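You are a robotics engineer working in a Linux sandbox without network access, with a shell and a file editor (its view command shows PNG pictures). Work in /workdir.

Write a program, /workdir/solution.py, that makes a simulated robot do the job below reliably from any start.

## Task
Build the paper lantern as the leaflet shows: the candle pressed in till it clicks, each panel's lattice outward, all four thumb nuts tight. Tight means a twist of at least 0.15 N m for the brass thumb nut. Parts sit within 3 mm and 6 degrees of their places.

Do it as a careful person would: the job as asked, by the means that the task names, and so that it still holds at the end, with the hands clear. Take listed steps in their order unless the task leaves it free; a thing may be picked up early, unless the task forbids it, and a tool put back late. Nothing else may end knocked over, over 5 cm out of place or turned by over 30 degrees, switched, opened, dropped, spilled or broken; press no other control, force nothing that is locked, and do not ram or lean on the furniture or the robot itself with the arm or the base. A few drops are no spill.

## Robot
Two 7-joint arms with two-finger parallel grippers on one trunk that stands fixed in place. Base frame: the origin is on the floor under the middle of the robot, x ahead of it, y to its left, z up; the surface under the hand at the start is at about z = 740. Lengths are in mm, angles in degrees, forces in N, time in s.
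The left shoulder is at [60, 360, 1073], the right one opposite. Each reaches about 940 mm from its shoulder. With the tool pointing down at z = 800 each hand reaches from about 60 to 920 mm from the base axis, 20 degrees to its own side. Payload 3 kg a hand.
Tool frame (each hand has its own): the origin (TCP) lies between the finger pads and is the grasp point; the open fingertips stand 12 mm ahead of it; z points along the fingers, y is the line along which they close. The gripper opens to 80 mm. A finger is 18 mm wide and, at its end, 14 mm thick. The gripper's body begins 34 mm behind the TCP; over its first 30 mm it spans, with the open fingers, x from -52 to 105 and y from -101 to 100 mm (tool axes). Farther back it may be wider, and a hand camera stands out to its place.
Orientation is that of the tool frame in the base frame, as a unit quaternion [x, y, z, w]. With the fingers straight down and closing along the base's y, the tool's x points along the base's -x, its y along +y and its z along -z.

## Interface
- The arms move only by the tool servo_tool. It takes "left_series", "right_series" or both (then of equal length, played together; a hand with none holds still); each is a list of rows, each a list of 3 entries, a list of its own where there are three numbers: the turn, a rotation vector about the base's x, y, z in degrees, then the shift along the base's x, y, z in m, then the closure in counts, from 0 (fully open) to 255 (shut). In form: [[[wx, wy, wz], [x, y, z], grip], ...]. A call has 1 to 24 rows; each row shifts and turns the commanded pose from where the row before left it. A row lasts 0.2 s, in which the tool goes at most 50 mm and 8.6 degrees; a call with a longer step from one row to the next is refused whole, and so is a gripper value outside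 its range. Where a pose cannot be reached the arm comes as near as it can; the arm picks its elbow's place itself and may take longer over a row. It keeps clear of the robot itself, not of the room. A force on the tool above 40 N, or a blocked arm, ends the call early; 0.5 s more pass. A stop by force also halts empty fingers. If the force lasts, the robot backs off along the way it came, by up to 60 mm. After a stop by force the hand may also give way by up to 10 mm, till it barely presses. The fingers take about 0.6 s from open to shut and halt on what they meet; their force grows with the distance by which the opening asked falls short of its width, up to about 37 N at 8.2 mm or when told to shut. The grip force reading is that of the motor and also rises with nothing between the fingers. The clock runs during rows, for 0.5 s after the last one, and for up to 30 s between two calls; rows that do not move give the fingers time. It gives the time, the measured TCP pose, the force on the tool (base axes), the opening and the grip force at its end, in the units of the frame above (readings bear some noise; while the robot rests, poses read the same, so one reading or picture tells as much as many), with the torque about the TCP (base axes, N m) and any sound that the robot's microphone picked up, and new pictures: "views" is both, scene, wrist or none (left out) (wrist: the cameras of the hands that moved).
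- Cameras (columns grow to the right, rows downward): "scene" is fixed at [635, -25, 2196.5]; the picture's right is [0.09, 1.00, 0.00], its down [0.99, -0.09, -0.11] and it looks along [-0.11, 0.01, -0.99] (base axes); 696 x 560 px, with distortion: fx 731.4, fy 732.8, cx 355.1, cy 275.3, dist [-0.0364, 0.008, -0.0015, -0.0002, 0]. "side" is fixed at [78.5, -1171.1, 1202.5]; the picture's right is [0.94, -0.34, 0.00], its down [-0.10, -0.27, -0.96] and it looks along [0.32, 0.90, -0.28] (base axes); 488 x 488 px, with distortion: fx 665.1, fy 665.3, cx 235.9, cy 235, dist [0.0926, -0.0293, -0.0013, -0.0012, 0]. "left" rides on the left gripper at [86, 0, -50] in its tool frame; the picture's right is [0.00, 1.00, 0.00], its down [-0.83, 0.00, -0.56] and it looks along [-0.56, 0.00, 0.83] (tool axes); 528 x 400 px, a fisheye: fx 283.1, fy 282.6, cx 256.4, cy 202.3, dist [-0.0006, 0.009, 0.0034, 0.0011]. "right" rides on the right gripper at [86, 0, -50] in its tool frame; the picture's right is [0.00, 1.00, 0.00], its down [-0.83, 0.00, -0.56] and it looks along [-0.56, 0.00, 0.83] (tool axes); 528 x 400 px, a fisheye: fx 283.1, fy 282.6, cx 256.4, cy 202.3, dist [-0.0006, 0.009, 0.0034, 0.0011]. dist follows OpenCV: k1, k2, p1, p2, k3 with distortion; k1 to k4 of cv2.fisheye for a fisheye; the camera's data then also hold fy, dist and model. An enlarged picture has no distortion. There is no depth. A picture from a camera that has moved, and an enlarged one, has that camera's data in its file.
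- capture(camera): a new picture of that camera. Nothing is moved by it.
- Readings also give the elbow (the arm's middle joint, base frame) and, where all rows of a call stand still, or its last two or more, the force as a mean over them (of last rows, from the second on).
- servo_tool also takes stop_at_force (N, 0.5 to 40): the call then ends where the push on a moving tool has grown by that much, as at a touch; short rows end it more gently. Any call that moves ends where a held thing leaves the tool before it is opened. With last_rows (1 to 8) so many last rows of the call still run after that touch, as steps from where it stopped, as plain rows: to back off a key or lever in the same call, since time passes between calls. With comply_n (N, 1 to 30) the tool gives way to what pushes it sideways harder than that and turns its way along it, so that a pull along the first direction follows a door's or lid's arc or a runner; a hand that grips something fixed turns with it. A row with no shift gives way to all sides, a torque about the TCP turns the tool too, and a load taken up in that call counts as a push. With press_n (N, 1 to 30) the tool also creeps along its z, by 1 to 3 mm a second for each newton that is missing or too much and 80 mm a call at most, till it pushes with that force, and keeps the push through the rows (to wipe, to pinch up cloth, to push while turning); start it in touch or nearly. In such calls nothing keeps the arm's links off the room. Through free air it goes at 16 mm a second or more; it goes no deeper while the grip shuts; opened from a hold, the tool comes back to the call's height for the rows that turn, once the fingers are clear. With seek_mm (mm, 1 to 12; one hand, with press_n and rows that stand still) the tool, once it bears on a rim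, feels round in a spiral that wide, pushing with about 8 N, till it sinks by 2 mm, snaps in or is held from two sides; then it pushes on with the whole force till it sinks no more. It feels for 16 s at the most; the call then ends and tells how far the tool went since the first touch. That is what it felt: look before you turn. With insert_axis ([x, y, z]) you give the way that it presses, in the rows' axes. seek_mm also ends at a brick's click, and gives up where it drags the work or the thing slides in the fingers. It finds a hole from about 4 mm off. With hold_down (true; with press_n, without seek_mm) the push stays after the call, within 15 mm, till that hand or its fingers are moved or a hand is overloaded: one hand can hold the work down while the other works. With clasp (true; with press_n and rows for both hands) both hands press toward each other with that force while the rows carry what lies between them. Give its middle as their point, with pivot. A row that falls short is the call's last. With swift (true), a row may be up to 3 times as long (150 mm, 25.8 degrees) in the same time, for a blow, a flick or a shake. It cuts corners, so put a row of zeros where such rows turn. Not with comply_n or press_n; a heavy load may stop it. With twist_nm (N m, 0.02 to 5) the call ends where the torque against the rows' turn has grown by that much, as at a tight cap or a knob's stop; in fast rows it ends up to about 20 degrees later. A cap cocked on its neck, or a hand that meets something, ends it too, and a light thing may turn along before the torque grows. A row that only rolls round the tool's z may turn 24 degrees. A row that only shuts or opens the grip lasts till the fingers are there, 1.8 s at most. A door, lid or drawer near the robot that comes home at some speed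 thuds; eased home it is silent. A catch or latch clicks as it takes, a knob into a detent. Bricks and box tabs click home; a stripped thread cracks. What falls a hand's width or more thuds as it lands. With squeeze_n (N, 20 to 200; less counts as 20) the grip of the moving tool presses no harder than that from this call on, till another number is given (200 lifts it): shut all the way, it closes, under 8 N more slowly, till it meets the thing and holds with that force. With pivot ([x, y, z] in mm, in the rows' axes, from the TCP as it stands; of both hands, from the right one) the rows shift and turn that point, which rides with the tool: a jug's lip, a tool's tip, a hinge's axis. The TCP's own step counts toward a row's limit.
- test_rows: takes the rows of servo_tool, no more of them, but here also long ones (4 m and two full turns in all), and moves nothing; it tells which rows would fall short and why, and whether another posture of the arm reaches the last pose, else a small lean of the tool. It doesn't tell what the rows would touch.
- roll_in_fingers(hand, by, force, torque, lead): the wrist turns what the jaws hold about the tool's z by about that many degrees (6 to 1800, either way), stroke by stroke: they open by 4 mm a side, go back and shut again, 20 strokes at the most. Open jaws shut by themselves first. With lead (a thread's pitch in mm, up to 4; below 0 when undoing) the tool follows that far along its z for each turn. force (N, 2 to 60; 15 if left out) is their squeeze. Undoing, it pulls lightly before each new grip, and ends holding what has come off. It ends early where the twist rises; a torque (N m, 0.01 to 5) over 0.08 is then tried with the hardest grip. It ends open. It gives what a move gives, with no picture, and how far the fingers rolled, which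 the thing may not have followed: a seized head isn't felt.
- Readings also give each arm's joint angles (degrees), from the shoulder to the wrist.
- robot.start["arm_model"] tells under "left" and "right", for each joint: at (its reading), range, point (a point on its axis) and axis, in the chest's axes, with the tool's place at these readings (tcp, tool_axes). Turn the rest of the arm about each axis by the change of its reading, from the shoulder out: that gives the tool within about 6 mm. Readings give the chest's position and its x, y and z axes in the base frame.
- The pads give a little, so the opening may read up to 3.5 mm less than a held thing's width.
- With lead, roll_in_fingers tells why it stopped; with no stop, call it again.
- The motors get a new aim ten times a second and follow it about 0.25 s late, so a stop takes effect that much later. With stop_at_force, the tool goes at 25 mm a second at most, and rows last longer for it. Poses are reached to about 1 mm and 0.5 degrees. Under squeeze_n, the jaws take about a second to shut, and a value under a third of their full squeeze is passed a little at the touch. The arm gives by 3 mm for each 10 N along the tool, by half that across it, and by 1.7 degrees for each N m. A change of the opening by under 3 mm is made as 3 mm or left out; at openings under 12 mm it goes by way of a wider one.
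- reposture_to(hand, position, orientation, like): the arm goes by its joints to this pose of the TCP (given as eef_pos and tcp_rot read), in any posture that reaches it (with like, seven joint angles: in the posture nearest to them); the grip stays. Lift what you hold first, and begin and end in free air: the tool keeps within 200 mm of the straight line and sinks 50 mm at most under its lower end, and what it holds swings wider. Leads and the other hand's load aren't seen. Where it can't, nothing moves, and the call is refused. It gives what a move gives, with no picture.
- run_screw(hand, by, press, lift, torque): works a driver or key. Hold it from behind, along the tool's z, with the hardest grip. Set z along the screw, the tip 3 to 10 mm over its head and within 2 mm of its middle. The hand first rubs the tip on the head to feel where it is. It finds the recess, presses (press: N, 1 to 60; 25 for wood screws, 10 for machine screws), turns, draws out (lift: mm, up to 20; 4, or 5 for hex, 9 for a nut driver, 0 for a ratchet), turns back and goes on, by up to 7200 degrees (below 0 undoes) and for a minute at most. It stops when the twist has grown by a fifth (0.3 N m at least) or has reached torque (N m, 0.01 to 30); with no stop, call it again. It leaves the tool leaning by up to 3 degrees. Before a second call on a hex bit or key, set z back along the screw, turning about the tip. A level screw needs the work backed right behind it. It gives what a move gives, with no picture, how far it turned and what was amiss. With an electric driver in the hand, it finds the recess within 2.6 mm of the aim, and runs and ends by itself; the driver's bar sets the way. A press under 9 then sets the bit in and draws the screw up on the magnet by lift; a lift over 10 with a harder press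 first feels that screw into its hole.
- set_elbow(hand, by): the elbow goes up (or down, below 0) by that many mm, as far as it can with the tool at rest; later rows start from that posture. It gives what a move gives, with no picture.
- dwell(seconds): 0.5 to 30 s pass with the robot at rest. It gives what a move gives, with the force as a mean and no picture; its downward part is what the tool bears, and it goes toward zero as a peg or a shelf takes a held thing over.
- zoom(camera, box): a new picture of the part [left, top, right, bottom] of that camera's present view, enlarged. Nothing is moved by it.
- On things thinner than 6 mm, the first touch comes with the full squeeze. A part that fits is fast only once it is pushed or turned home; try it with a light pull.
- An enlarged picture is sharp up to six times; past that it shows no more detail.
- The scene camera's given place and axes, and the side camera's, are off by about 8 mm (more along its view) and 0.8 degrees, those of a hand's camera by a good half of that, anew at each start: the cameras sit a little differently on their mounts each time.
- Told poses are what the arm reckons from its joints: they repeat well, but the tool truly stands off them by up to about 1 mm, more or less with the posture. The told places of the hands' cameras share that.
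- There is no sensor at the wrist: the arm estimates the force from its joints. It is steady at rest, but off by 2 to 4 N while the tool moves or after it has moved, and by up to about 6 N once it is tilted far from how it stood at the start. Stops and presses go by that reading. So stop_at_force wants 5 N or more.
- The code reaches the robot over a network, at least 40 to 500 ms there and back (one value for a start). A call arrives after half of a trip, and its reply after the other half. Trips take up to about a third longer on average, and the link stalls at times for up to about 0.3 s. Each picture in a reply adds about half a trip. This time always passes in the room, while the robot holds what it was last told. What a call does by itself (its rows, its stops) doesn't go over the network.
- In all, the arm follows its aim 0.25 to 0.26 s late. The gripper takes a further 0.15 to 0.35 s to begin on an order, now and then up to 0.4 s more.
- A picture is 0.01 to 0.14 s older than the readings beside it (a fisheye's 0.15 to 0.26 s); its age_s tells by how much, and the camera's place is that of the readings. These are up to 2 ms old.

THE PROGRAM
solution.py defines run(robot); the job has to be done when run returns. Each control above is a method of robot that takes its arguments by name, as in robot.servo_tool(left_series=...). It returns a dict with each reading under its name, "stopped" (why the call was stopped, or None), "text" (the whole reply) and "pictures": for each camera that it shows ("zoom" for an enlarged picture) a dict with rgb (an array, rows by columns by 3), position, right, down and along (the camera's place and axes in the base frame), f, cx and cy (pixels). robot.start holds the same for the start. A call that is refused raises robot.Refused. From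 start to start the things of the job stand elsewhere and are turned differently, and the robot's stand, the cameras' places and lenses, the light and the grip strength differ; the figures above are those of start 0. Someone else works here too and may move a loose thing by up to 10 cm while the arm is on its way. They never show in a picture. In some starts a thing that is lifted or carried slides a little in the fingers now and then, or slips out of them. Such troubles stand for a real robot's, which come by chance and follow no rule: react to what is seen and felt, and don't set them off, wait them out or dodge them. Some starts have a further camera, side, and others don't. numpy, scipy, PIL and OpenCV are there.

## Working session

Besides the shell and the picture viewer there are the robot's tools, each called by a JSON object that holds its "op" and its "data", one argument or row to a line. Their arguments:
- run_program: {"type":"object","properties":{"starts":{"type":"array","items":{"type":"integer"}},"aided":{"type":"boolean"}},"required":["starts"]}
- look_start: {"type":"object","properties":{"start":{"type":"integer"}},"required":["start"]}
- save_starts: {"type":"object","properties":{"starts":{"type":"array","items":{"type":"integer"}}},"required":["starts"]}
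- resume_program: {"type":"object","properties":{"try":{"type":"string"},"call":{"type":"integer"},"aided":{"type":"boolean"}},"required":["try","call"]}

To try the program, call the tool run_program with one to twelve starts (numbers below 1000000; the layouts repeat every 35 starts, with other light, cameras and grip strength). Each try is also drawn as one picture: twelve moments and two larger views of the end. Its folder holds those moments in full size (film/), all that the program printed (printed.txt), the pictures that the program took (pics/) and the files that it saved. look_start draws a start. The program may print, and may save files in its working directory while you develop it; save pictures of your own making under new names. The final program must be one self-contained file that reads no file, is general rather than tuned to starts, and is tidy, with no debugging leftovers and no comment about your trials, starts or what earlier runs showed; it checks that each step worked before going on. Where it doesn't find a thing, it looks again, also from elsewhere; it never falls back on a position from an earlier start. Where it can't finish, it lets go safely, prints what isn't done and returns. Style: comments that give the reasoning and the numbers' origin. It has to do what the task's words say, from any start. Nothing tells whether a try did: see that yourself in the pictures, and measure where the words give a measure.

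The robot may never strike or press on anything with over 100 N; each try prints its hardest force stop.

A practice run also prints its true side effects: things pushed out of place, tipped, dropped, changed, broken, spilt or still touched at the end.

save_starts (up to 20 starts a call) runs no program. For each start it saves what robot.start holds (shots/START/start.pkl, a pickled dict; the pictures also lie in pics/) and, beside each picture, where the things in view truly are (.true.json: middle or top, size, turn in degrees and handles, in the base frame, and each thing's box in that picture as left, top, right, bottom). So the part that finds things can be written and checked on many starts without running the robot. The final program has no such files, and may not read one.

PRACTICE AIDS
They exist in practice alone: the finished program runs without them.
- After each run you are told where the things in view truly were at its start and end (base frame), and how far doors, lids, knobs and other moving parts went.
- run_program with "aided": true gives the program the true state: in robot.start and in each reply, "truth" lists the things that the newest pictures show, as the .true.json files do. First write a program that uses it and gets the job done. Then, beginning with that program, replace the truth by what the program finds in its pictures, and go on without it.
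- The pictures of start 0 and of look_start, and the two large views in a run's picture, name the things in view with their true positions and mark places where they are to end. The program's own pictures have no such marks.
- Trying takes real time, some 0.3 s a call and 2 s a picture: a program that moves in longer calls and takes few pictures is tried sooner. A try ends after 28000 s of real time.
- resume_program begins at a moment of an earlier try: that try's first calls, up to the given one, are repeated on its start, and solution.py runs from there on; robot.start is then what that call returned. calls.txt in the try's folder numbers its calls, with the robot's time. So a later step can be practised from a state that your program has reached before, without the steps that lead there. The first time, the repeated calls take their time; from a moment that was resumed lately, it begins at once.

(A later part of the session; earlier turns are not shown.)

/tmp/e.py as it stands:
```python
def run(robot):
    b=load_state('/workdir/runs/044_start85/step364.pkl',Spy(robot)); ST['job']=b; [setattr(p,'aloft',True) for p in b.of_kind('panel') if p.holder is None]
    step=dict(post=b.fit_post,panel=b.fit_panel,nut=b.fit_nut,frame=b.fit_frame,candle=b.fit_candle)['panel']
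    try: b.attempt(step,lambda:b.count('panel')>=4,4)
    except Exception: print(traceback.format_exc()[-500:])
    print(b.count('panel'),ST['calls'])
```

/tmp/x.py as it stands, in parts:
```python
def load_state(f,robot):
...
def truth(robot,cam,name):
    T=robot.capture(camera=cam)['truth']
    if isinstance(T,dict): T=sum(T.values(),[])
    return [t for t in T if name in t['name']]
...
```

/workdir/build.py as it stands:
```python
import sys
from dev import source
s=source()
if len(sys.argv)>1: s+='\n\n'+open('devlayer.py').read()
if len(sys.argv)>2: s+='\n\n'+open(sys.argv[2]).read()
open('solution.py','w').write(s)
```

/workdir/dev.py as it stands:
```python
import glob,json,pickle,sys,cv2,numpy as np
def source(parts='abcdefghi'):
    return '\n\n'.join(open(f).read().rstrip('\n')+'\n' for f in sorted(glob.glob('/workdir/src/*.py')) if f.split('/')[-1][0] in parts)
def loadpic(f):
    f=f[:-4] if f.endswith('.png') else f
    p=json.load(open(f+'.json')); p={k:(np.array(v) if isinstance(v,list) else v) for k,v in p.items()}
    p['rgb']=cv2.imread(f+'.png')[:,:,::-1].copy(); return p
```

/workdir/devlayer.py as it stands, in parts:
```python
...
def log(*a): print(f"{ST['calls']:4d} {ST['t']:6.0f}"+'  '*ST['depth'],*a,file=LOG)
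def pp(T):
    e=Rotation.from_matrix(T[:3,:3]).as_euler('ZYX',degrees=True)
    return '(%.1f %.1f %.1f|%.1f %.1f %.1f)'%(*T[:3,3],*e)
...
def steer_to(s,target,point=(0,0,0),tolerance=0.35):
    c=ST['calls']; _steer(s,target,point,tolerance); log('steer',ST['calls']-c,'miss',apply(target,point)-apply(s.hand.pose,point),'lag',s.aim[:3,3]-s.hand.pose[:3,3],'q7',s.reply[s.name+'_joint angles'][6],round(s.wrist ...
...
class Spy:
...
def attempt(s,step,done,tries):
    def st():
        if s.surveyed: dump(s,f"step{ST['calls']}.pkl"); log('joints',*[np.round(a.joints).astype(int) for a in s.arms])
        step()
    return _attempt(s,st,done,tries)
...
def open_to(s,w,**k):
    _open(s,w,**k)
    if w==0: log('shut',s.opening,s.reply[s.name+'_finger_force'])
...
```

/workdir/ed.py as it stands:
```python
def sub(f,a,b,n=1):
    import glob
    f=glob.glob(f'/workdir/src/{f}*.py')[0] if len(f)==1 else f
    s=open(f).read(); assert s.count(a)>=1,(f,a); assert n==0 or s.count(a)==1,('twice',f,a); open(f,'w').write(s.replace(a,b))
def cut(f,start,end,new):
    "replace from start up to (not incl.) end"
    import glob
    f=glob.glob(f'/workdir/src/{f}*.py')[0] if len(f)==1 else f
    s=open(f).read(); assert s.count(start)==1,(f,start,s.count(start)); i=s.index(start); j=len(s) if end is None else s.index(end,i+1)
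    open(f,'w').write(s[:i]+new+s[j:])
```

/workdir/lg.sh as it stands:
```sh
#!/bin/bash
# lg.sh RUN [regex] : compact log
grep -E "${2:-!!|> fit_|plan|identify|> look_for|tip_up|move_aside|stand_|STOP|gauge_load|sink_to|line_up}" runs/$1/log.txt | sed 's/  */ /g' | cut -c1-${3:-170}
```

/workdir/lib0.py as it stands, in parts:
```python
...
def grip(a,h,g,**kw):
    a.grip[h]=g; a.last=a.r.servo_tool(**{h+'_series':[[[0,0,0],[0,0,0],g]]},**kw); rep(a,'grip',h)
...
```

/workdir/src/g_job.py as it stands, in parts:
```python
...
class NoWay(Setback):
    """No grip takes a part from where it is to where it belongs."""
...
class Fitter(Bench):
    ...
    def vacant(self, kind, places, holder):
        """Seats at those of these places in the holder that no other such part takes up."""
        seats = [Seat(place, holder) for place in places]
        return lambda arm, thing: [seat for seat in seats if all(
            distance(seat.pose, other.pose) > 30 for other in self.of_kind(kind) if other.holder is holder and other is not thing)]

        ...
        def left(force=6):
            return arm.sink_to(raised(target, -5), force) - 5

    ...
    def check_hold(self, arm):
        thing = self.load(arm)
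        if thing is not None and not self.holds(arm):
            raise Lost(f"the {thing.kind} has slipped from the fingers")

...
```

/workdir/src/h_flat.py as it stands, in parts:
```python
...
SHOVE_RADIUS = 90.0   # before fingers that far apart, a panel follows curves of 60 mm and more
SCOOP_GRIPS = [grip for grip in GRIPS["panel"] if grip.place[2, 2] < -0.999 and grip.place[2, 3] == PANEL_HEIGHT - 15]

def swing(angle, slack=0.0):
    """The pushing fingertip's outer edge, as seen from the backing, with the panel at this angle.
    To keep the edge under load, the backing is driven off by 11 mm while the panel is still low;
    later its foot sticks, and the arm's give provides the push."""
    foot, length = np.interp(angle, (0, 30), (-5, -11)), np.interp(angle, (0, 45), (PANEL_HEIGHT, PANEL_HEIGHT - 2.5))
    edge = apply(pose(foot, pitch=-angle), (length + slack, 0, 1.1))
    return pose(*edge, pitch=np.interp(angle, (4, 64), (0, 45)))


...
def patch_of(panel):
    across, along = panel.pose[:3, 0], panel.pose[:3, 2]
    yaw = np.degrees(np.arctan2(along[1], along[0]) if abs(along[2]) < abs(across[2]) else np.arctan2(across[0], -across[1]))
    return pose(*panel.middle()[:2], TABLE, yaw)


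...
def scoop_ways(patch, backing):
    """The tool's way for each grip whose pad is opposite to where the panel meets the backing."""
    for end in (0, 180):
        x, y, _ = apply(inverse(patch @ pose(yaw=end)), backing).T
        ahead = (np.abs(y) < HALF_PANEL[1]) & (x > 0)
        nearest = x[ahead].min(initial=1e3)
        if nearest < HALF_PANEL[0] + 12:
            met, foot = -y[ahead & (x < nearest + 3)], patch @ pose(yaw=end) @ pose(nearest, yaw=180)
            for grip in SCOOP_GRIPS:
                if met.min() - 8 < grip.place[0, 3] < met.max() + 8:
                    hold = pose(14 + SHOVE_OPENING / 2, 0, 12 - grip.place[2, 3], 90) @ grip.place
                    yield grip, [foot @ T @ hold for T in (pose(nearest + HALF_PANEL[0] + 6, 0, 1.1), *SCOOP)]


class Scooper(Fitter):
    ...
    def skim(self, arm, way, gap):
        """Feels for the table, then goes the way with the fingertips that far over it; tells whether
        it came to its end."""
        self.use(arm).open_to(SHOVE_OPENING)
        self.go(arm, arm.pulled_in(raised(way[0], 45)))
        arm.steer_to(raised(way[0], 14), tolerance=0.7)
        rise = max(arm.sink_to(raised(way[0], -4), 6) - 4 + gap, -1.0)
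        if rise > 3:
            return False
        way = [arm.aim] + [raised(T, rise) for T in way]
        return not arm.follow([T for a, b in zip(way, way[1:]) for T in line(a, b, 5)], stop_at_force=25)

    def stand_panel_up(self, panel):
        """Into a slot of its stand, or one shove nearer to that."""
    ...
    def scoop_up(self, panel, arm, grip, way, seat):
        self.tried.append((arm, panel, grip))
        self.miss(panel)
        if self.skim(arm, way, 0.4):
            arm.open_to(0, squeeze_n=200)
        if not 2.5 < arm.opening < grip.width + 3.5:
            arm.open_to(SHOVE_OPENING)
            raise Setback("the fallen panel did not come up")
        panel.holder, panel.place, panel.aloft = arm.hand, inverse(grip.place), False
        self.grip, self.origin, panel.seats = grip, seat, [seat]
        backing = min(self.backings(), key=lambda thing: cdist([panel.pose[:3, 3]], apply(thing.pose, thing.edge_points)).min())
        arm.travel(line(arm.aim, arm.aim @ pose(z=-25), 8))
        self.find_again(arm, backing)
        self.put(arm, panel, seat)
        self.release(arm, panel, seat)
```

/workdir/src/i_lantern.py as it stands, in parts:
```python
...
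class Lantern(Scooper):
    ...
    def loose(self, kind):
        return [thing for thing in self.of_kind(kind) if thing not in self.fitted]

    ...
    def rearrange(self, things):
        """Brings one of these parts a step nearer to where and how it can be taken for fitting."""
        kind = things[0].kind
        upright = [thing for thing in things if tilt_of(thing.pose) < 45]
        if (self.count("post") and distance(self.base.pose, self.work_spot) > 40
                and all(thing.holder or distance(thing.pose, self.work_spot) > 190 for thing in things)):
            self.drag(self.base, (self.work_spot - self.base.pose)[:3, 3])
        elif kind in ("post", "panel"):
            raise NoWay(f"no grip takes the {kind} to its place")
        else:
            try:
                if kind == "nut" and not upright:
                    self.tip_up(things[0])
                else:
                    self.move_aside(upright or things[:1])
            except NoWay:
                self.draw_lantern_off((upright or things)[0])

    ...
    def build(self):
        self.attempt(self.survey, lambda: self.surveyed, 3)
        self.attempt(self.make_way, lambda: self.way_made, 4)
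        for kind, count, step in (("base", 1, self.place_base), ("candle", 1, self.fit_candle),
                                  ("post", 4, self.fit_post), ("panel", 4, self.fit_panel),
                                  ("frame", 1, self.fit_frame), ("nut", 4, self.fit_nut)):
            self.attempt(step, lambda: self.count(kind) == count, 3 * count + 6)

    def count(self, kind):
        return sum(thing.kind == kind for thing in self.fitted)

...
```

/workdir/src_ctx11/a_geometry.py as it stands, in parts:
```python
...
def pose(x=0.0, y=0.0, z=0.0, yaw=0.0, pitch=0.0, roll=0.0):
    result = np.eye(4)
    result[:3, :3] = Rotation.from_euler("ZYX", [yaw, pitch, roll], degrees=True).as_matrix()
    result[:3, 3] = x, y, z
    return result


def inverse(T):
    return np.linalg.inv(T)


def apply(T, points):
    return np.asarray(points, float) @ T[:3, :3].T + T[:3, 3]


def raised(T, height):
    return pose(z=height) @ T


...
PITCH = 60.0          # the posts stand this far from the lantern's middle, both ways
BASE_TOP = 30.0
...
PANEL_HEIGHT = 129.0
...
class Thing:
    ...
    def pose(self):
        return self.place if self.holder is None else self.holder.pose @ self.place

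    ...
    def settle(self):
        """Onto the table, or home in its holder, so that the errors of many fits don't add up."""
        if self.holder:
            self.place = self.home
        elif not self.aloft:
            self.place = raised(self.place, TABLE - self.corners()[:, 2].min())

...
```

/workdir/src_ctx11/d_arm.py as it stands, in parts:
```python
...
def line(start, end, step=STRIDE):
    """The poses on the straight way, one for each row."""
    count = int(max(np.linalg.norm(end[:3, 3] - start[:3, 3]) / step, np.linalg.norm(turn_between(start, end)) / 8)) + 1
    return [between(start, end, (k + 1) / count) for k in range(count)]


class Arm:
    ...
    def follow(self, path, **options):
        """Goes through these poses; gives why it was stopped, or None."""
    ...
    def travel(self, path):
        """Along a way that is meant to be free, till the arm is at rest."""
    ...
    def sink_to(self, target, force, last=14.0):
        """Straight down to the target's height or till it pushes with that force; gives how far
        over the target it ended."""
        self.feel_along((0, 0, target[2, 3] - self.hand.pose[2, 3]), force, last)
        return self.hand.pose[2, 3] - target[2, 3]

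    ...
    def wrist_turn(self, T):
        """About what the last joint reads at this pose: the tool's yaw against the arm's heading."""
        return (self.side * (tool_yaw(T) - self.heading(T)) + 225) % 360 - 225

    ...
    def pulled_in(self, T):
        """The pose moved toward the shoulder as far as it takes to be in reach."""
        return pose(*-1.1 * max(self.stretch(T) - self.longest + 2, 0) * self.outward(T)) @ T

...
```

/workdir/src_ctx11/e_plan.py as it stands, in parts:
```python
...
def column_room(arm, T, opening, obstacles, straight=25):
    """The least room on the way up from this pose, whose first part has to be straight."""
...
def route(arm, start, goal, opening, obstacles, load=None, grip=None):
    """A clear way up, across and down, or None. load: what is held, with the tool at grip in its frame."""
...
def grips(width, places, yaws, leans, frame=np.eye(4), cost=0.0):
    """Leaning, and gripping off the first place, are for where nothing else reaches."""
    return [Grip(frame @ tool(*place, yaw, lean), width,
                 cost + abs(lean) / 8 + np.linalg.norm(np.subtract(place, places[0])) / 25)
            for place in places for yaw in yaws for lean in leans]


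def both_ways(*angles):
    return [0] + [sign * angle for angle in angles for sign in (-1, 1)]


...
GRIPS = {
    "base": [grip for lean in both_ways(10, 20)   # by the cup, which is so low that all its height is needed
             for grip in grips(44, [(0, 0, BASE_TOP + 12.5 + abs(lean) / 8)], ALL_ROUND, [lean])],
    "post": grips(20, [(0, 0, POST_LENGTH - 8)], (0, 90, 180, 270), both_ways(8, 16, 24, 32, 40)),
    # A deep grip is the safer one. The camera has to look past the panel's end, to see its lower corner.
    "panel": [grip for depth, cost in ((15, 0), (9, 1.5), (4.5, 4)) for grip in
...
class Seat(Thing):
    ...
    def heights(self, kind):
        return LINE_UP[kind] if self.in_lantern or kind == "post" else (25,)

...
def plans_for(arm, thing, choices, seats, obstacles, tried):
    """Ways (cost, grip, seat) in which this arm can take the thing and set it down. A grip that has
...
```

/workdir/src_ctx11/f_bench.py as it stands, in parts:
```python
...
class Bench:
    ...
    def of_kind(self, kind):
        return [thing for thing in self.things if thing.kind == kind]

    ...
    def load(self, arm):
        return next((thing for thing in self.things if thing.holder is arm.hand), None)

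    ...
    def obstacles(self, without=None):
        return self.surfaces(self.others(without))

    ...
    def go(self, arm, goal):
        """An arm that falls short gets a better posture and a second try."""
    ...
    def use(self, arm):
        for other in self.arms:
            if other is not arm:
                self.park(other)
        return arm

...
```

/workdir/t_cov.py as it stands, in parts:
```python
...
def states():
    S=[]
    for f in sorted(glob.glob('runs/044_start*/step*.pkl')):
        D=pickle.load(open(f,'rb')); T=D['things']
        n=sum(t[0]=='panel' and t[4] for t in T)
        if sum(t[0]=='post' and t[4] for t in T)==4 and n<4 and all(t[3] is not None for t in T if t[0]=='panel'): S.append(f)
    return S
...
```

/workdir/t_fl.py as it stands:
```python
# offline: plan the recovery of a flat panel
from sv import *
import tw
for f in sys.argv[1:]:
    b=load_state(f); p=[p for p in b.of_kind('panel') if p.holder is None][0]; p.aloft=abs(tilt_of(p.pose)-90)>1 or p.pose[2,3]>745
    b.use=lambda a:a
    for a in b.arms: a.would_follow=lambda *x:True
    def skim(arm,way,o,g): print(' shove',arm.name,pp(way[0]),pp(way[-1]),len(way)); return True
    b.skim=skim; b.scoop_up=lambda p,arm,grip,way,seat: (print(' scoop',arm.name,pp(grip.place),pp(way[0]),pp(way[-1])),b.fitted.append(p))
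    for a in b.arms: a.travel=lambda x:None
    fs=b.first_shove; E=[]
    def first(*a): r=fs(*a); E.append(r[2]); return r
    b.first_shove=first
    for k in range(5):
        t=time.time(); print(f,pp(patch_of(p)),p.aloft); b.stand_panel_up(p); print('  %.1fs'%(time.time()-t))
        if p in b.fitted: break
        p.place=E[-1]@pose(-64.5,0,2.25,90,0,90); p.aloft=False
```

```bash
cd /workdir && cat > e23.py <<'EOF'
def run(robot):
    b=load_state('/workdir/runs/052_start85/step26.pkl',Spy(robot)); ST['job']=b
    p=[p for p in b.of_kind('panel') if p.holder is None][0]; print(pp(patch_of(p)),pp(b.of_kind('panel stand')[0].pose))
    def tr(a,tag):
        T=truth(robot,a.name,''); P=[t for t in T if 'panel' in t['name'] and t['centre'][2]<810]
        E=max((apply(a.hand.pose,(0,s*34,12)) for s in(-1,1)),key=lambda e:e[1])
        print(tag,E.round(1),a.reply[a.name+'_ft_force'],*[[int(v) for v in (*t['centre'],t.get('yaw'),t.get('tilt'))] for t in P])
    def skim(arm,way,gap):
        b.use(arm).open_to(40); b.go(arm,arm.pulled_in(raised(way[0],45))); arm.steer_to(raised(way[0],14),tolerance=.7)
        rise=max(arm.sink_to(raised(way[0],-4),6)-4+gap,-1.); print('rise',rise)
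        way=[arm.aim]+[raised(T,rise) for T in way]
        for k,(s,e) in enumerate(zip(way,way[1:15])):
            arm.follow(line(arm.aim,e,5),stop_at_force=25)
            if k%2==1 or k<5: tr(arm,f'{k}')
        raise GiveUp
    b.skim=skim
    try: b.stand_panel_up(p)
    except GiveUp: pass
EOF
cat x_resume.py e23.py > /tmp/x.py; python3 build.py dev /tmp/x.py; sed -n '1,3p;388,392p' runs/052_start85/calls.txt | cut -c1-100
```

```text
1 3.6 s servo_tool
2 5.5 s servo_tool
3 5.7 s capture
388 754.2 s zoom
389 757.5 s servo_tool
390 757.7 s zoom
391 767.7 s servo_tool
392 771.9 s reposture_to
```

{"op": "resume_program", "data": {
  "try": "052_start85",
  "call": 390,
  "aided": true
}}

```text
start 85: the program ran to its end; ended at 799 s after 31 calls; force stops 0; side effects: none; picture: runs/053_start85/film.png
truly, at the start (base frame, mm): lantern base middle [630.0, -56.0, 760.0], turned -94.0 degrees; lantern post middle [673.0, -208.0, 835.0], turned 23.0 degrees; paper panel middle [528.0, 132.0, 812.0], turned -79.0 degrees; lantern post middle [697.0, -263.0, 835.0], turned -67.0 degrees; paper panel middle [572.0, 140.0, 812.0], turned -79.0 degrees; lantern post middle [752.0, -239.0, 835.0], turned 113.0 degrees; paper panel middle [607.0, 147.0, 812.0], turned -79.0 degrees; lantern post middle [728.0, -184.0, 835.0], turned -157.0 degrees; paper panel middle [650.0, 155.0, 812.0], turned -79.0 degrees; lantern top frame middle [531.0, 372.0, 747.0], turned 45.0 degrees; candle middle [507.0, -396.0, 758.0], turned -2.0 degrees; brass thumb nut middle [756.0, -362.0, 748.0], turned 130.0 degrees; brass thumb nut middle [863.0, -410.0, 748.0], turned 8.0 degrees; brass thumb nut middle [588.0, -187.0, 748.0], turned 122.0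 degrees; brass thumb nut middle [539.0, -313.0, 748.0], turned -91.0 degrees; panel stand middle [589.0, 143.0, 753.0], turned -79.0 degrees
truly, at the end (base frame, mm): lantern base middle [365.0, -206.0, 760.0], turned -54.0 degrees; lantern post middle [352.0, -289.0, 837.0], turned 36.0 degrees; paper panel middle [502.0, 4.0, 742.0], turned 12.0 degrees; lantern post middle [281.0, -192.0, 837.0], turned -54.0 degrees; paper panel middle [574.0, 152.0, 812.0], turned -84.0 degrees; lantern post middle [448.0, -219.0, 837.0], turned 129.0 degrees; paper panel middle [608.0, 155.0, 812.0], turned -84.0 degrees; lantern post middle [378.0, -122.0, 837.0], turned -144.0 degrees; paper panel middle [330.0, -157.0, 834.0], turned -144.0 degrees; lantern top frame middle [531.0, 372.0, 747.0], turned 45.0 degrees; candle middle [365.0, -206.0, 800.0], turned 167.0 degrees; brass thumb nut middle [756.0, -362.0, 748.0], turned 130.0 degrees; brass thumb nut middle [863.0, -410.0, 748.0], turned 8.0 degrees; brass thumb nut middle [588.0, -187.0, 748.0], turned 122.0 degrees; brass thumb nut middle [539.0, -313.0, 748.0], turned -91.0 degrees; panel stand middle [590.0, 154.0, 753.0], turned -84.0 degrees
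(517.6 -20.2 740.0|-74.8 0.0 0.0) (589.7 143.0 740.0|-79.4 0.0 0.0)
rise -0.6
0 [565.3 -80.4 740.1] [1.1, -0.7, 0.0] [518, -20, 742, 15, 90]
1 [558.6 -59.5 741.1] [1.1, -3.8, 0.7] [512, -6, 743, 17, 90]
2 [558.4 -57.9 749.7] [0.6, -2.8, -1.3] [511, -4, 747, 17, 86]
3 [557.7 -56.  758.3] [1.1, -1.9, -0.4] [511, -3, 751, 17, 82]
4 [556.6 -53.8 767.5] [0.9, -2.6, 0.1] [510, -1, 756, 16, 78]
5 [555.8 -50.4 775.9] [0.9, -0.4, 1.4] [509, 2, 760, 17, 74]
7 [553.6 -42.  793.4] [1.9, -4.4, 2.1] [508, 7, 768, 17, 66]
9 [551.2 -32.5 808.1] [0.5, -2.8, 1.2] [502, 13, 774, 13, 59]
11 [548.3 -21.8 822. ] [0.7, -1.4, -1.7] [502, 4, 742, 12, 90] [590, 154, 753, -84, 0]
13 [544.6  -9.6 834.6] [0.1, -2.6, 0.0] [502, 4, 742, 12, 90] [590, 154, 753, -84, 0]
```

```bash
cd /workdir && python3 - <<'EOF'
from ed import *
sub('h','''SCOOP_GRIPS = [grip for grip in GRIPS["panel"] if grip.place[2, 2] < -0.999 and grip.place[2, 3] == PANEL_HEIGHT - 15]''',
'''SCOOP_GRIPS = grips(4.5, [(x, 0, PANEL_HEIGHT - 15) for x in both_ways(15)], (0, 180), [0])''')
sub('h','''    To keep the edge under load, the backing is driven off by 11 mm while the panel is still low;
    later its foot sticks, and the arm's give provides the push."""
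    foot, length = np.interp(angle, (0, 30), (-5, -11)),''','''    To keep the edge under load, the backing is driven off by 10 mm while the panel is still low;
    later its foot sticks, and the arm's give provides the push. Rolled early, the tip mostly gets
    under the edge, which is safer still; the other finger just clears the table for that."""
    foot, length = np.interp(angle, (0, 30), (-4, -10)),''')
sub('h','pitch=np.interp(angle, (4, 64), (0, 45)))','pitch=np.interp(angle, (0, 20, 50, 68), (0, 30, 32, 45)))')
sub('h','(x < nearest + 3)]','(x < nearest + 2)]')
sub('h','met.min() - 8 < grip.place[0, 3] < met.max() + 8','met.min() - 6 < grip.place[0, 3] < met.max() + 6')
sub('h','- 4 + gap, -1.0)','- 4 + gap, -2.5)')
sub('h','self.skim(arm, way, 0.4)','self.skim(arm, way, -0.6)')
EOF
cat > e24.py <<'EOF'
# stress: drop a panel somewhere on its way, recover it, N times; then finish the panels
def run(robot):
    b=load_state(STATE,Spy(robot)); ST['job']=b; rng=np.random.default_rng(SEED); left=[N]
    lower=b.lower
    def drop(arm,thing,seat,nudge,again):
        if left[0] and seat.in_lantern and thing.kind==KIND:
            left[0]-=1; target=raised(seat.pose@inverse(thing.place),seat.heights(KIND)[0])
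            way=route(arm,arm.aim,target,arm.opening,b.obstacles(arm.hand),thing,inverse(thing.place))
            k=int(len(way)*rng.uniform(*SPAN))+1; arm.travel(way[:k]); print('drop',pp(thing.pose)); log('DROP',pp(thing.pose))
            arm.closure=int(255*(1-(arm.opening+8)/80)); arm.follow([arm.aim]*5); arm.closure=255; arm.follow([arm.aim]*5)
            b.check_hold(arm)
        return lower(arm,thing,seat,nudge,again)
    b.lower=drop
    step=dict(post=b.fit_post,panel=b.fit_panel,nut=b.fit_nut)[KIND]
    try: b.attempt(step,lambda:b.count(KIND)>=GOAL,N+6)
    except GiveUp as e: print('GIVEUP',e)
    except Exception: print(traceback.format_exc()[-500:])
    print(b.count(KIND),ST['calls'])
EOF
cat > st.sh <<'EOF'
#!/bin/bash
# st.sh STATE KIND N GOAL SEED [lo hi]
(echo "STATE='/workdir/runs/$1.pkl'; KIND='$2'; N=$3; GOAL=$4; SEED=$5; SPAN=(${6:-0.2},${7:-0.95})"; cat x_resume.py e24.py) > /tmp/x.py; python3 build.py dev /tmp/x.py
EOF
chmod +x st.sh; python3 t_fl.py runs/052_start85/step26.pkl 2>&1 | tail -3; sed -i 's/def skim(arm,way,o,g)/def skim(arm,way,g)/' t_fl.py; python3 t_fl.py runs/052_start85/step26.pkl runs/042_start22/flat.pkl; ./st.sh 052_start85/step26 panel 0 4 1
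```

```text
                                                     ~~~~~~~~~~~~~~~~^^^
  File "<string>", line 2323, in stand_panel_up
TypeError: skim() missing 1 required positional argument: 'g'
runs/052_start85/step26.pkl (517.6 -20.2 740.0|0.00 0.00 -74.84) False
 shove left (538.2 -96.4 753.1|-180.00 0.00 105.16) (528.9 -85.4 753.1|180.00 0.00 100.16) 3
  2.1s
runs/052_start85/step26.pkl (515.8 -12.5 740.0|0.00 0.00 100.16) False
 scoop left (15.0 0.0 114.0|180.00 0.00 -0.00) (549.0 -112.8 753.1|180.00 0.00 10.16) (528.3 2.9 828.3|-142.00 0.00 10.16)
  0.2s
runs/042_start22/flat.pkl (588.2 8.7 740.0|0.00 0.00 30.06) False
 scoop left (0.0 0.0 114.0|180.00 0.00 -0.00) (678.6 61.1 753.1|-180.00 0.00 120.06) (583.2 5.8 828.3|-142.00 0.00 120.06)
  0.2s
```

{"op": "resume_program", "data": {
  "try": "052_start85",
  "call": 390
}}

```text
start 85: the program ran to its end; ended at 1061 s after 128 calls; force stops 0; side effects: none; picture: runs/054_start85/film.png
truly, at the start (base frame, mm): lantern base middle [630.0, -56.0, 760.0], turned -94.0 degrees; lantern post middle [673.0, -208.0, 835.0], turned 23.0 degrees; paper panel middle [528.0, 132.0, 812.0], turned -79.0 degrees; lantern post middle [697.0, -263.0, 835.0], turned -67.0 degrees; paper panel middle [572.0, 140.0, 812.0], turned -79.0 degrees; lantern post middle [752.0, -239.0, 835.0], turned 113.0 degrees; paper panel middle [607.0, 147.0, 812.0], turned -79.0 degrees; lantern post middle [728.0, -184.0, 835.0], turned -157.0 degrees; paper panel middle [650.0, 155.0, 812.0], turned -79.0 degrees; lantern top frame middle [531.0, 372.0, 747.0], turned 45.0 degrees; candle middle [507.0, -396.0, 758.0], turned -2.0 degrees; brass thumb nut middle [756.0, -362.0, 748.0], turned 130.0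 degrees; brass thumb nut middle [863.0, -410.0, 748.0], turned 8.0 degrees; brass thumb nut middle [588.0, -187.0, 748.0], turned 122.0 degrees; brass thumb nut middle [539.0, -313.0, 748.0], turned -91.0 degrees; panel stand middle [589.0, 143.0, 753.0], turned -79.0 degrees
truly, at the end (base frame, mm): lantern base middle [424.0, -104.0, 760.0], turned -54.0 degrees; lantern post middle [412.0, -188.0, 837.0], turned 37.0 degrees; paper panel middle [460.0, -152.0, 834.0], turned 37.0 degrees; lantern post middle [340.0, -92.0, 837.0], turned -53.0 degrees; paper panel middle [575.0, 153.0, 812.0], turned -83.0 degrees; lantern post middle [508.0, -117.0, 837.0], turned 126.0 degrees; paper panel middle [608.0, 157.0, 812.0], turned -83.0 degrees; lantern post middle [437.0, -20.0, 837.0], turned -144.0 degrees; paper panel middle [388.0, -56.0, 834.0], turned -143.0 degrees; lantern top frame middle [531.0, 372.0, 747.0], turned 45.0 degrees; candle middle [424.0, -104.0, 800.0], turned 167.0 degrees; brass thumb nut middle [756.0, -362.0, 748.0], turned 130.0 degrees; brass thumb nut middle [863.0, -410.0, 748.0], turned 8.0 degrees; brass thumb nut middle [588.0, -187.0, 748.0], turned 122.0 degrees; brass thumb nut middle [539.0, -313.0, 748.0], turned -91.0 degrees
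Setback: no grip takes the panel to its place
Setback: no grip takes the panel to its place
Setback: no grip takes the panel to its place
Setback: no grip takes the panel to its place
Setback: no grip takes the panel to its place
GIVEUP a step failed again and again
2 128
```

```bash
cd /workdir && ./lg.sh 054_start85 '!!|> identify|stand_|STOP|> drag|> draw_|> skim|> scoop|DROP' 130 | head -40
```

```text
 2 767 > stand_panel_up panel(500.7 42.1 742.2|-164.8 0.0 -90.0)
 2 767 > skim left 1.20
 19 806 > identify panel(500.6 51.2 743.1|12.3 0.1 89.8)
 25 824 > stand_panel_up panel(501.7 51.2 742.2|-167.6 -0.0 -90.0)
 25 824 > skim left 1.20
 43 874 > identify panel(511.0 52.5 743.0|11.2 0.3 89.9)
 49 894 > stand_panel_up panel(512.3 53.2 742.2|9.8 0.0 90.0)
 49 894 > scoop_up panel(512.3 53.2 742.2|9.8 0.0 90.0) left grip(15.0 0.0 114.0|-0.0 0.0 180.0)c0.6 seat(648.5 154.2 748.0|100.7 
 49 894 > skim left -0.60
 109 1018 !! plan no grip takes the panel to its place
 109 1018 > drag base(364.3 -206.0 740.0|-143.8 0.0 0.0) [ 65.7 110.98 0. ]
 124 1055 !! plan no grip takes the panel to its place
 124 1055 !! fit_panel no grip takes the panel to its place
 125 1056 !! plan no grip takes the panel to its place
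 125 1056 !! fit_panel no grip takes the panel to its place
 126 1058 !! plan no grip takes the panel to its place
 126 1058 !! fit_panel no grip takes the panel to its place
 127 1059 !! plan no grip takes the panel to its place
 127 1059 !! fit_panel no grip takes the panel to its place
 128 1061 !! plan no grip takes the panel to its place
 128 1061 !! fit_panel no grip takes the panel to its place
```

```bash
cd /workdir && sed 's/  */ /g' runs/054_start85/log.txt | awk '$1>=105 && $1<=126' | grep -v "fit \|steer\|search" | cut -c1-330; cat > t_x.py <<'EOF'
from sv import *
b=load_state(sys.argv[1]); ps=[p for p in b.loose('panel')]
seats=b.vacant('panel',[pose(yaw=90 * k) @ pose(0, -PITCH, BASE_TOP) for k in range(4)],b.base)
for p in ps:
  for a in b.arms[1:]:
    S=seats(a,p); ob=b.obstacles(p)
    print(pp(p.pose),[pp(s.pose) for s in S])
    for g in GRIPS['panel']:
      if g.cost<0.7: print(pp(g.place),round(a.wrist_turn(p.pose@g.place)),round(column_room(a,p.pose@g.place,g.opening,ob),1),[(round(a.wrist_turn(s.pose@g.place)),round(column_room(a,s.pose@g.place,g.opening,ob,158),1)) for s in S])
    print([(round(c,1),pp(g.place),pp(s.pose)) for c,g,s in plans_for(a,p,GRIPS['panel'],S,ob,[])])
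  break
EOF
python3 t_x.py runs/054_start85/step124.pkl | sed 's/np.float64//g'
```

```text
 109 1018 reposture right (400.0 -560.0 1120.0|180.0 0.0 180.0) => None
 109 1018 joints [-85 -43 45 139 30 77 -57] [-14 -30 -15 140 -8 69 -23]
 109 1018 > fit_panel 
 109 1018 !! plan no grip takes the panel to its place
 109 1018 > drag base(364.3 -206.0 740.0|-143.8 0.0 0.0) [ 65.7 110.98 0. ]
 110 1021 reposture right (400.0 -560.0 1120.0|180.0 0.0 180.0) => None
 114 1029 > grasp left post(350.3 -289.8 770.0|36.2 0.1 0.0) grip(0.0 0.0 122.0|-0.0 0.0 180.0)c0.0
 117 1035 shut 20.0 28.8
 117 1035 grasp => [0. 0. 1.]
 121 1046 > find_again left base(428.2 -96.5 740.0|-143.8 0.0 0.0)
 124 1055 reposture right (400.0 -560.0 1120.0|180.0 0.0 180.0) => None
 124 1055 joints [-85 -43 45 139 30 77 -57] [ 33 5 19 105 -2 70 1]
 124 1055 > fit_panel 
 124 1055 !! plan no grip takes the panel to its place
 124 1055 !! fit_panel no grip takes the panel to its place
 125 1056 reposture right (400.0 -560.0 1120.0|180.0 0.0 180.0) => None
 125 1056 joints [-85 -43 45 139 30 77 -57] [ 33 5 19 105 -2 70 1]
 125 1056 > fit_panel 
 125 1056 !! plan no grip takes the panel to its place
 125 1056 !! fit_panel no grip takes the panel to its place
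 126 1058 reposture right (400.0 -560.0 1120.0|180.0 0.0 180.0) => None
 126 1058 joints [-85 -43 45 139 30 77 -57] [ 33 5 19 105 -2 70 1]
 126 1058 > fit_panel 
 126 1058 !! plan no grip takes the panel to its place
 126 1058 !! fit_panel no grip takes the panel to its place
(570.7 151.9 748.0|-3.57 0.00 -82.74) ['(374.2 -140.2 770.0|0.00 0.00 -53.30)', '(470.4 -68.5 770.0|0.00 0.00 126.70)']
(0.0 0.0 114.0|180.00 0.00 180.00) -61 0.0 [(5, (3.2)), (-187, (3.1))]
(0.0 0.0 114.0|180.00 0.00 -0.00) 119 0.0 [(-175, (3.3)), (-7, (3.2))]
(-15.0 0.0 114.0|180.00 0.00 180.00) -62 0.0 [(5, (13.8)), (-187, (13.6))]
(-15.0 0.0 114.0|180.00 0.00 -0.00) 118 0.0 [(-175, (3.0)), (-7, (3.0))]
(15.0 0.0 114.0|180.00 0.00 180.00) -60 0.0 [(4, (3.0)), (-187, (3.0))]
(15.0 0.0 114.0|180.00 0.00 -0.00) 120 0.0 [(-176, (13.5)), (-7, (13.4))]
[]
```

```bash
cd /workdir && python3 - <<'EOF'
from ed import *
sub('i','''        elif kind in ("post", "panel"):
            raise NoWay(''','''        elif kind in ("post", "panel"):
            for thing in things:   # how they lean is measured anew on the next approach
                thing.settle()
            raise NoWay(''')
import glob,pickle
for d in sorted(glob.glob('runs/044_start*')):
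    R={}
    for f in sorted(glob.glob(d+'/step*.pkl'),key=lambda f:int(f.split('step')[1][:-4])):
        T=pickle.load(open(f,'rb'))['things']; n=lambda k:sum(t[0]==k and t[4] for t in T)
        k='nut' if n('frame') else 'panel' if n('post')==4 else 'post' if n('candle') else None
        if k: R.setdefault(k,f.split('step')[1][:-4])
    print(d[5:],R)
EOF
./st.sh 044_start80/step235 panel 5 4 1
```

```text
044_start74 {'post': '127', 'panel': '239', 'nut': '368'}
044_start75 {'post': '113', 'panel': '217', 'nut': '346'}
044_start76 {'post': '117', 'panel': '250', 'nut': '499'}
044_start77 {'post': '117', 'panel': '255', 'nut': '406'}
044_start78 {'post': '123', 'panel': '230', 'nut': '380'}
044_start79 {'post': '138', 'panel': '255', 'nut': '392'}
044_start80 {'post': '135', 'panel': '235', 'nut': '370'}
044_start81 {'post': '350', 'panel': '539', 'nut': '678'}
044_start82 {'post': '178'}
044_start83 {'post': '119', 'panel': '255', 'nut': '391'}
044_start84 {'post': '181', 'panel': '289', 'nut': '422'}
044_start85 {'post': '178', 'panel': '306'}
```

```bash
cd /workdir; cp -r src src_ctx12; ls; wc -l src/*; cat st.sh lg.sh go.sh; cat e24.py
```

```text
build.py
cam.py
dev.py
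devlayer.py
e1.py
e10.py
e11.py
e12.py
e13.py
e2.py
e20.py
e21.py
e22.py
e23.py
e24.py
e3.py
e4.py
e5.py
e6.py
e7.py
e8.py
e9.py
ed.py
exp.py
explib.py
go.sh
leaf.pkl
lg.sh
lib0.py
m.png
mont.py
o1.txt
pics
runs
shots
solution.py
src
src_ctx10
src_ctx11
src_ctx12
src_ctx5
src_ctx7
src_ctx8
src_ctx9
st.sh
start0
sv.py
t1.py
t_cl.py
t_cov.py
t_d2.py
t_d3.py
t_d4.py
t_dbg.py
t_e.py
t_fd.py
t_fing.py
t_fing2.py
t_fl.py
t_h.py
t_lay.py
t_leaf.py
t_n.py
t_nut.py
t_plan.py
t_reach.py
t_srch.py
t_st.py
t_survey.py
t_sv.py
t_x.py
truth.py
tw.py
view
x_resume.py
x_survey.py
   229 src/a_geometry.py
   153 src/b_camera.py
   326 src/c_vision.py
   249 src/d_arm.py
   205 src/e_plan.py
   402 src/f_bench.py
   570 src/g_job.py
   192 src/h_flat.py
   326 src/i_lantern.py
  2652 total
#!/bin/bash
# st.sh STATE KIND N GOAL SEED [lo hi]
(echo "STATE='/workdir/runs/$1.pkl'; KIND='$2'; N=$3; GOAL=$4; SEED=$5; SPAN=(${6:-0.2},${7:-0.95})"; cat x_resume.py e24.py) > /tmp/x.py; python3 build.py dev /tmp/x.py
#!/bin/bash
# lg.sh RUN [regex] : compact log
grep -E "${2:-!!|> fit_|plan|identify|> look_for|tip_up|move_aside|stand_|STOP|gauge_load|sink_to|line_up}" runs/$1/log.txt | sed 's/  */ /g' | cut -c1-${3:-170}
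#!/bin/bash
# go.sh STATE KIND [N] : resume build that goes on from a saved state till N (4) of KIND are fitted
cat > /tmp/e.py <<X
def run(robot):
    b=load_state('/workdir/runs/$1.pkl',Spy(robot)); ST['job']=b; $4
    step=dict(post=b.fit_post,panel=b.fit_panel,nut=b.fit_nut,frame=b.fit_frame,candle=b.fit_candle)['$2']
    try: b.attempt(step,lambda:b.count('$2')>=${3:-4},4)
    except Exception: print(traceback.format_exc()[-500:])
    print(b.count('$2'),ST['calls'])
X
cat x_resume.py /tmp/e.py > /tmp/x.py; python3 build.py dev /tmp/x.py
# stress: drop a panel somewhere on its way, recover it, N times; then finish the panels
def run(robot):
    b=load_state(STATE,Spy(robot)); ST['job']=b; rng=np.random.default_rng(SEED); left=[N]
    lower=b.lower
    def drop(arm,thing,seat,nudge,again):
        if left[0] and seat.in_lantern and thing.kind==KIND:
            left[0]-=1; target=raised(seat.pose@inverse(thing.place),seat.heights(KIND)[0])
            way=route(arm,arm.aim,target,arm.opening,b.obstacles(arm.hand),thing,inverse(thing.place))
            k=int(len(way)*rng.uniform(*SPAN))+1; arm.travel(way[:k]); print('drop',pp(thing.pose)); log('DROP',pp(thing.pose))
            arm.closure=int(255*(1-(arm.opening+8)/80)); arm.follow([arm.aim]*5); arm.closure=255; arm.follow([arm.aim]*5)
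            b.check_hold(arm)
        return lower(arm,thing,seat,nudge,again)
    b.lower=drop
    step=dict(post=b.fit_post,panel=b.fit_panel,nut=b.fit_nut)[KIND]
    try: b.attempt(step,lambda:b.count(KIND)>=GOAL,N+6)
    except GiveUp as e: print('GIVEUP',e)
    except Exception: print(traceback.format_exc()[-500:])
    print(b.count(KIND),ST['calls'])
```

{"op": "resume_program", "data": {
  "try": "044_start80",
  "call": 235
}}

```text
start 80: the program ran to its end; ended at 2085 s after 553 calls; force stops 1, the hardest at 40 N; side effects: lantern panel0 is still touched; picture: runs/055_start80/film.png
truly, at the start (base frame, mm): lantern base middle [728.0, 43.0, 760.0], turned 178.0 degrees; lantern post middle [660.0, -104.0, 835.0], turned 10.0 degrees; paper panel middle [548.0, 252.0, 812.0], turned -107.0 degrees; lantern post middle [670.0, -163.0, 835.0], turned -80.0 degrees; paper panel middle [591.0, 238.0, 812.0], turned -107.0 degrees; lantern post middle [729.0, -153.0, 835.0], turned 100.0 degrees; paper panel middle [625.0, 228.0, 812.0], turned -107.0 degrees; lantern post middle [719.0, -94.0, 835.0], turned -170.0 degrees; paper panel middle [667.0, 214.0, 812.0], turned -107.0 degrees; lantern top frame middle [589.0, 454.0, 747.0], turned -22.0 degrees; candle middle [568.0, 74.0, 758.0], turned 0.0 degrees; brass thumb nut middle [680.0, -392.0, 748.0], turned 91.0 degrees; brass thumb nut middle [764.0, -264.0, 748.0], turned -169.0 degrees; brass thumb nut middle [617.0, -295.0, 748.0], turned -143.0 degrees; brass thumb nut middle [501.0, -203.0, 748.0], turned -19.0 degrees; panel stand middle [608.0, 233.0, 753.0], turned -107.0 degrees
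truly, at the end (base frame, mm): lantern base middle [506.0, -83.0, 760.0], turned 135.0 degrees; lantern post middle [505.0, -168.0, 837.0], turned 45.0 degrees; paper panel middle [619.0, 246.0, 1074.0], turned 57.0 degrees; lantern post middle [421.0, -82.0, 837.0], turned -46.0 degrees; paper panel middle [650.0, -5.0, 742.0], turned 18.0 degrees; lantern post middle [590.0, -83.0, 837.0], turned 135.0 degrees; paper panel middle [557.0, -229.0, 752.0], turned 44.0 degrees; lantern post middle [506.0, 1.0, 837.0], turned -134.0 degrees; paper panel middle [464.0, -40.0, 834.0], turned -136.0 degrees; lantern top frame middle [589.0, 454.0, 747.0], turned -22.0 degrees; candle middle [506.0, -83.0, 800.0], turned 54.0 degrees; brass thumb nut middle [680.0, -392.0, 748.0], turned 91.0 degrees; brass thumb nut middle [764.0, -264.0, 748.0], turned -169.0 degrees; brass thumb nut middle [617.0, -295.0, 748.0], turned -143.0 degrees; brass thumb nut middle [501.0, -203.0, 748.0], turned -19.0 degrees; panel stand middle [616.0, 237.0, 753.0], turned -109.0 degrees
drop (496.4 164.4 948.1|-117.8 0.0 1.1)
Setback: the panel has slipped from the fingers
drop (407.6 14.1 947.5|-134.6 -0.1 -0.0)
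Setback: the panel has slipped from the fingers
drop (589.0 240.6 946.2|-107.3 0.5 -1.8)
Setback: the panel has slipped from the fingers
drop (407.1 -64.5 949.2|-44.3 0.2 -0.3)
Setback: the panel has slipped from the fingers
drop (409.2 14.3 947.3|-134.6 0.0 -0.1)
Setback: the panel has slipped from the fingers
Setback: the fingers met something on their way to the post
Setback: the fallen panel did not come up
Setback: the panel stand is not where it was
Setback: the panel stand is not where it was
Setback: the panel stand is not where it was
Setback: the panel stand is not where it was
Setback: the panel stand is not where it was
Setback: the panel stand is not where it was
Setback: the panel stand is not where it was
Setback: the panel stand is not where it was
Setback: the panel stand is not where it was
Setback: the panel stand is not where it was
Setback: the panel stand is not where it was
Setback: the panel stand is not where it was
Setback: the panel stand is not where it was
GIVEUP the panel goes neither into its place nor back
0 553
```

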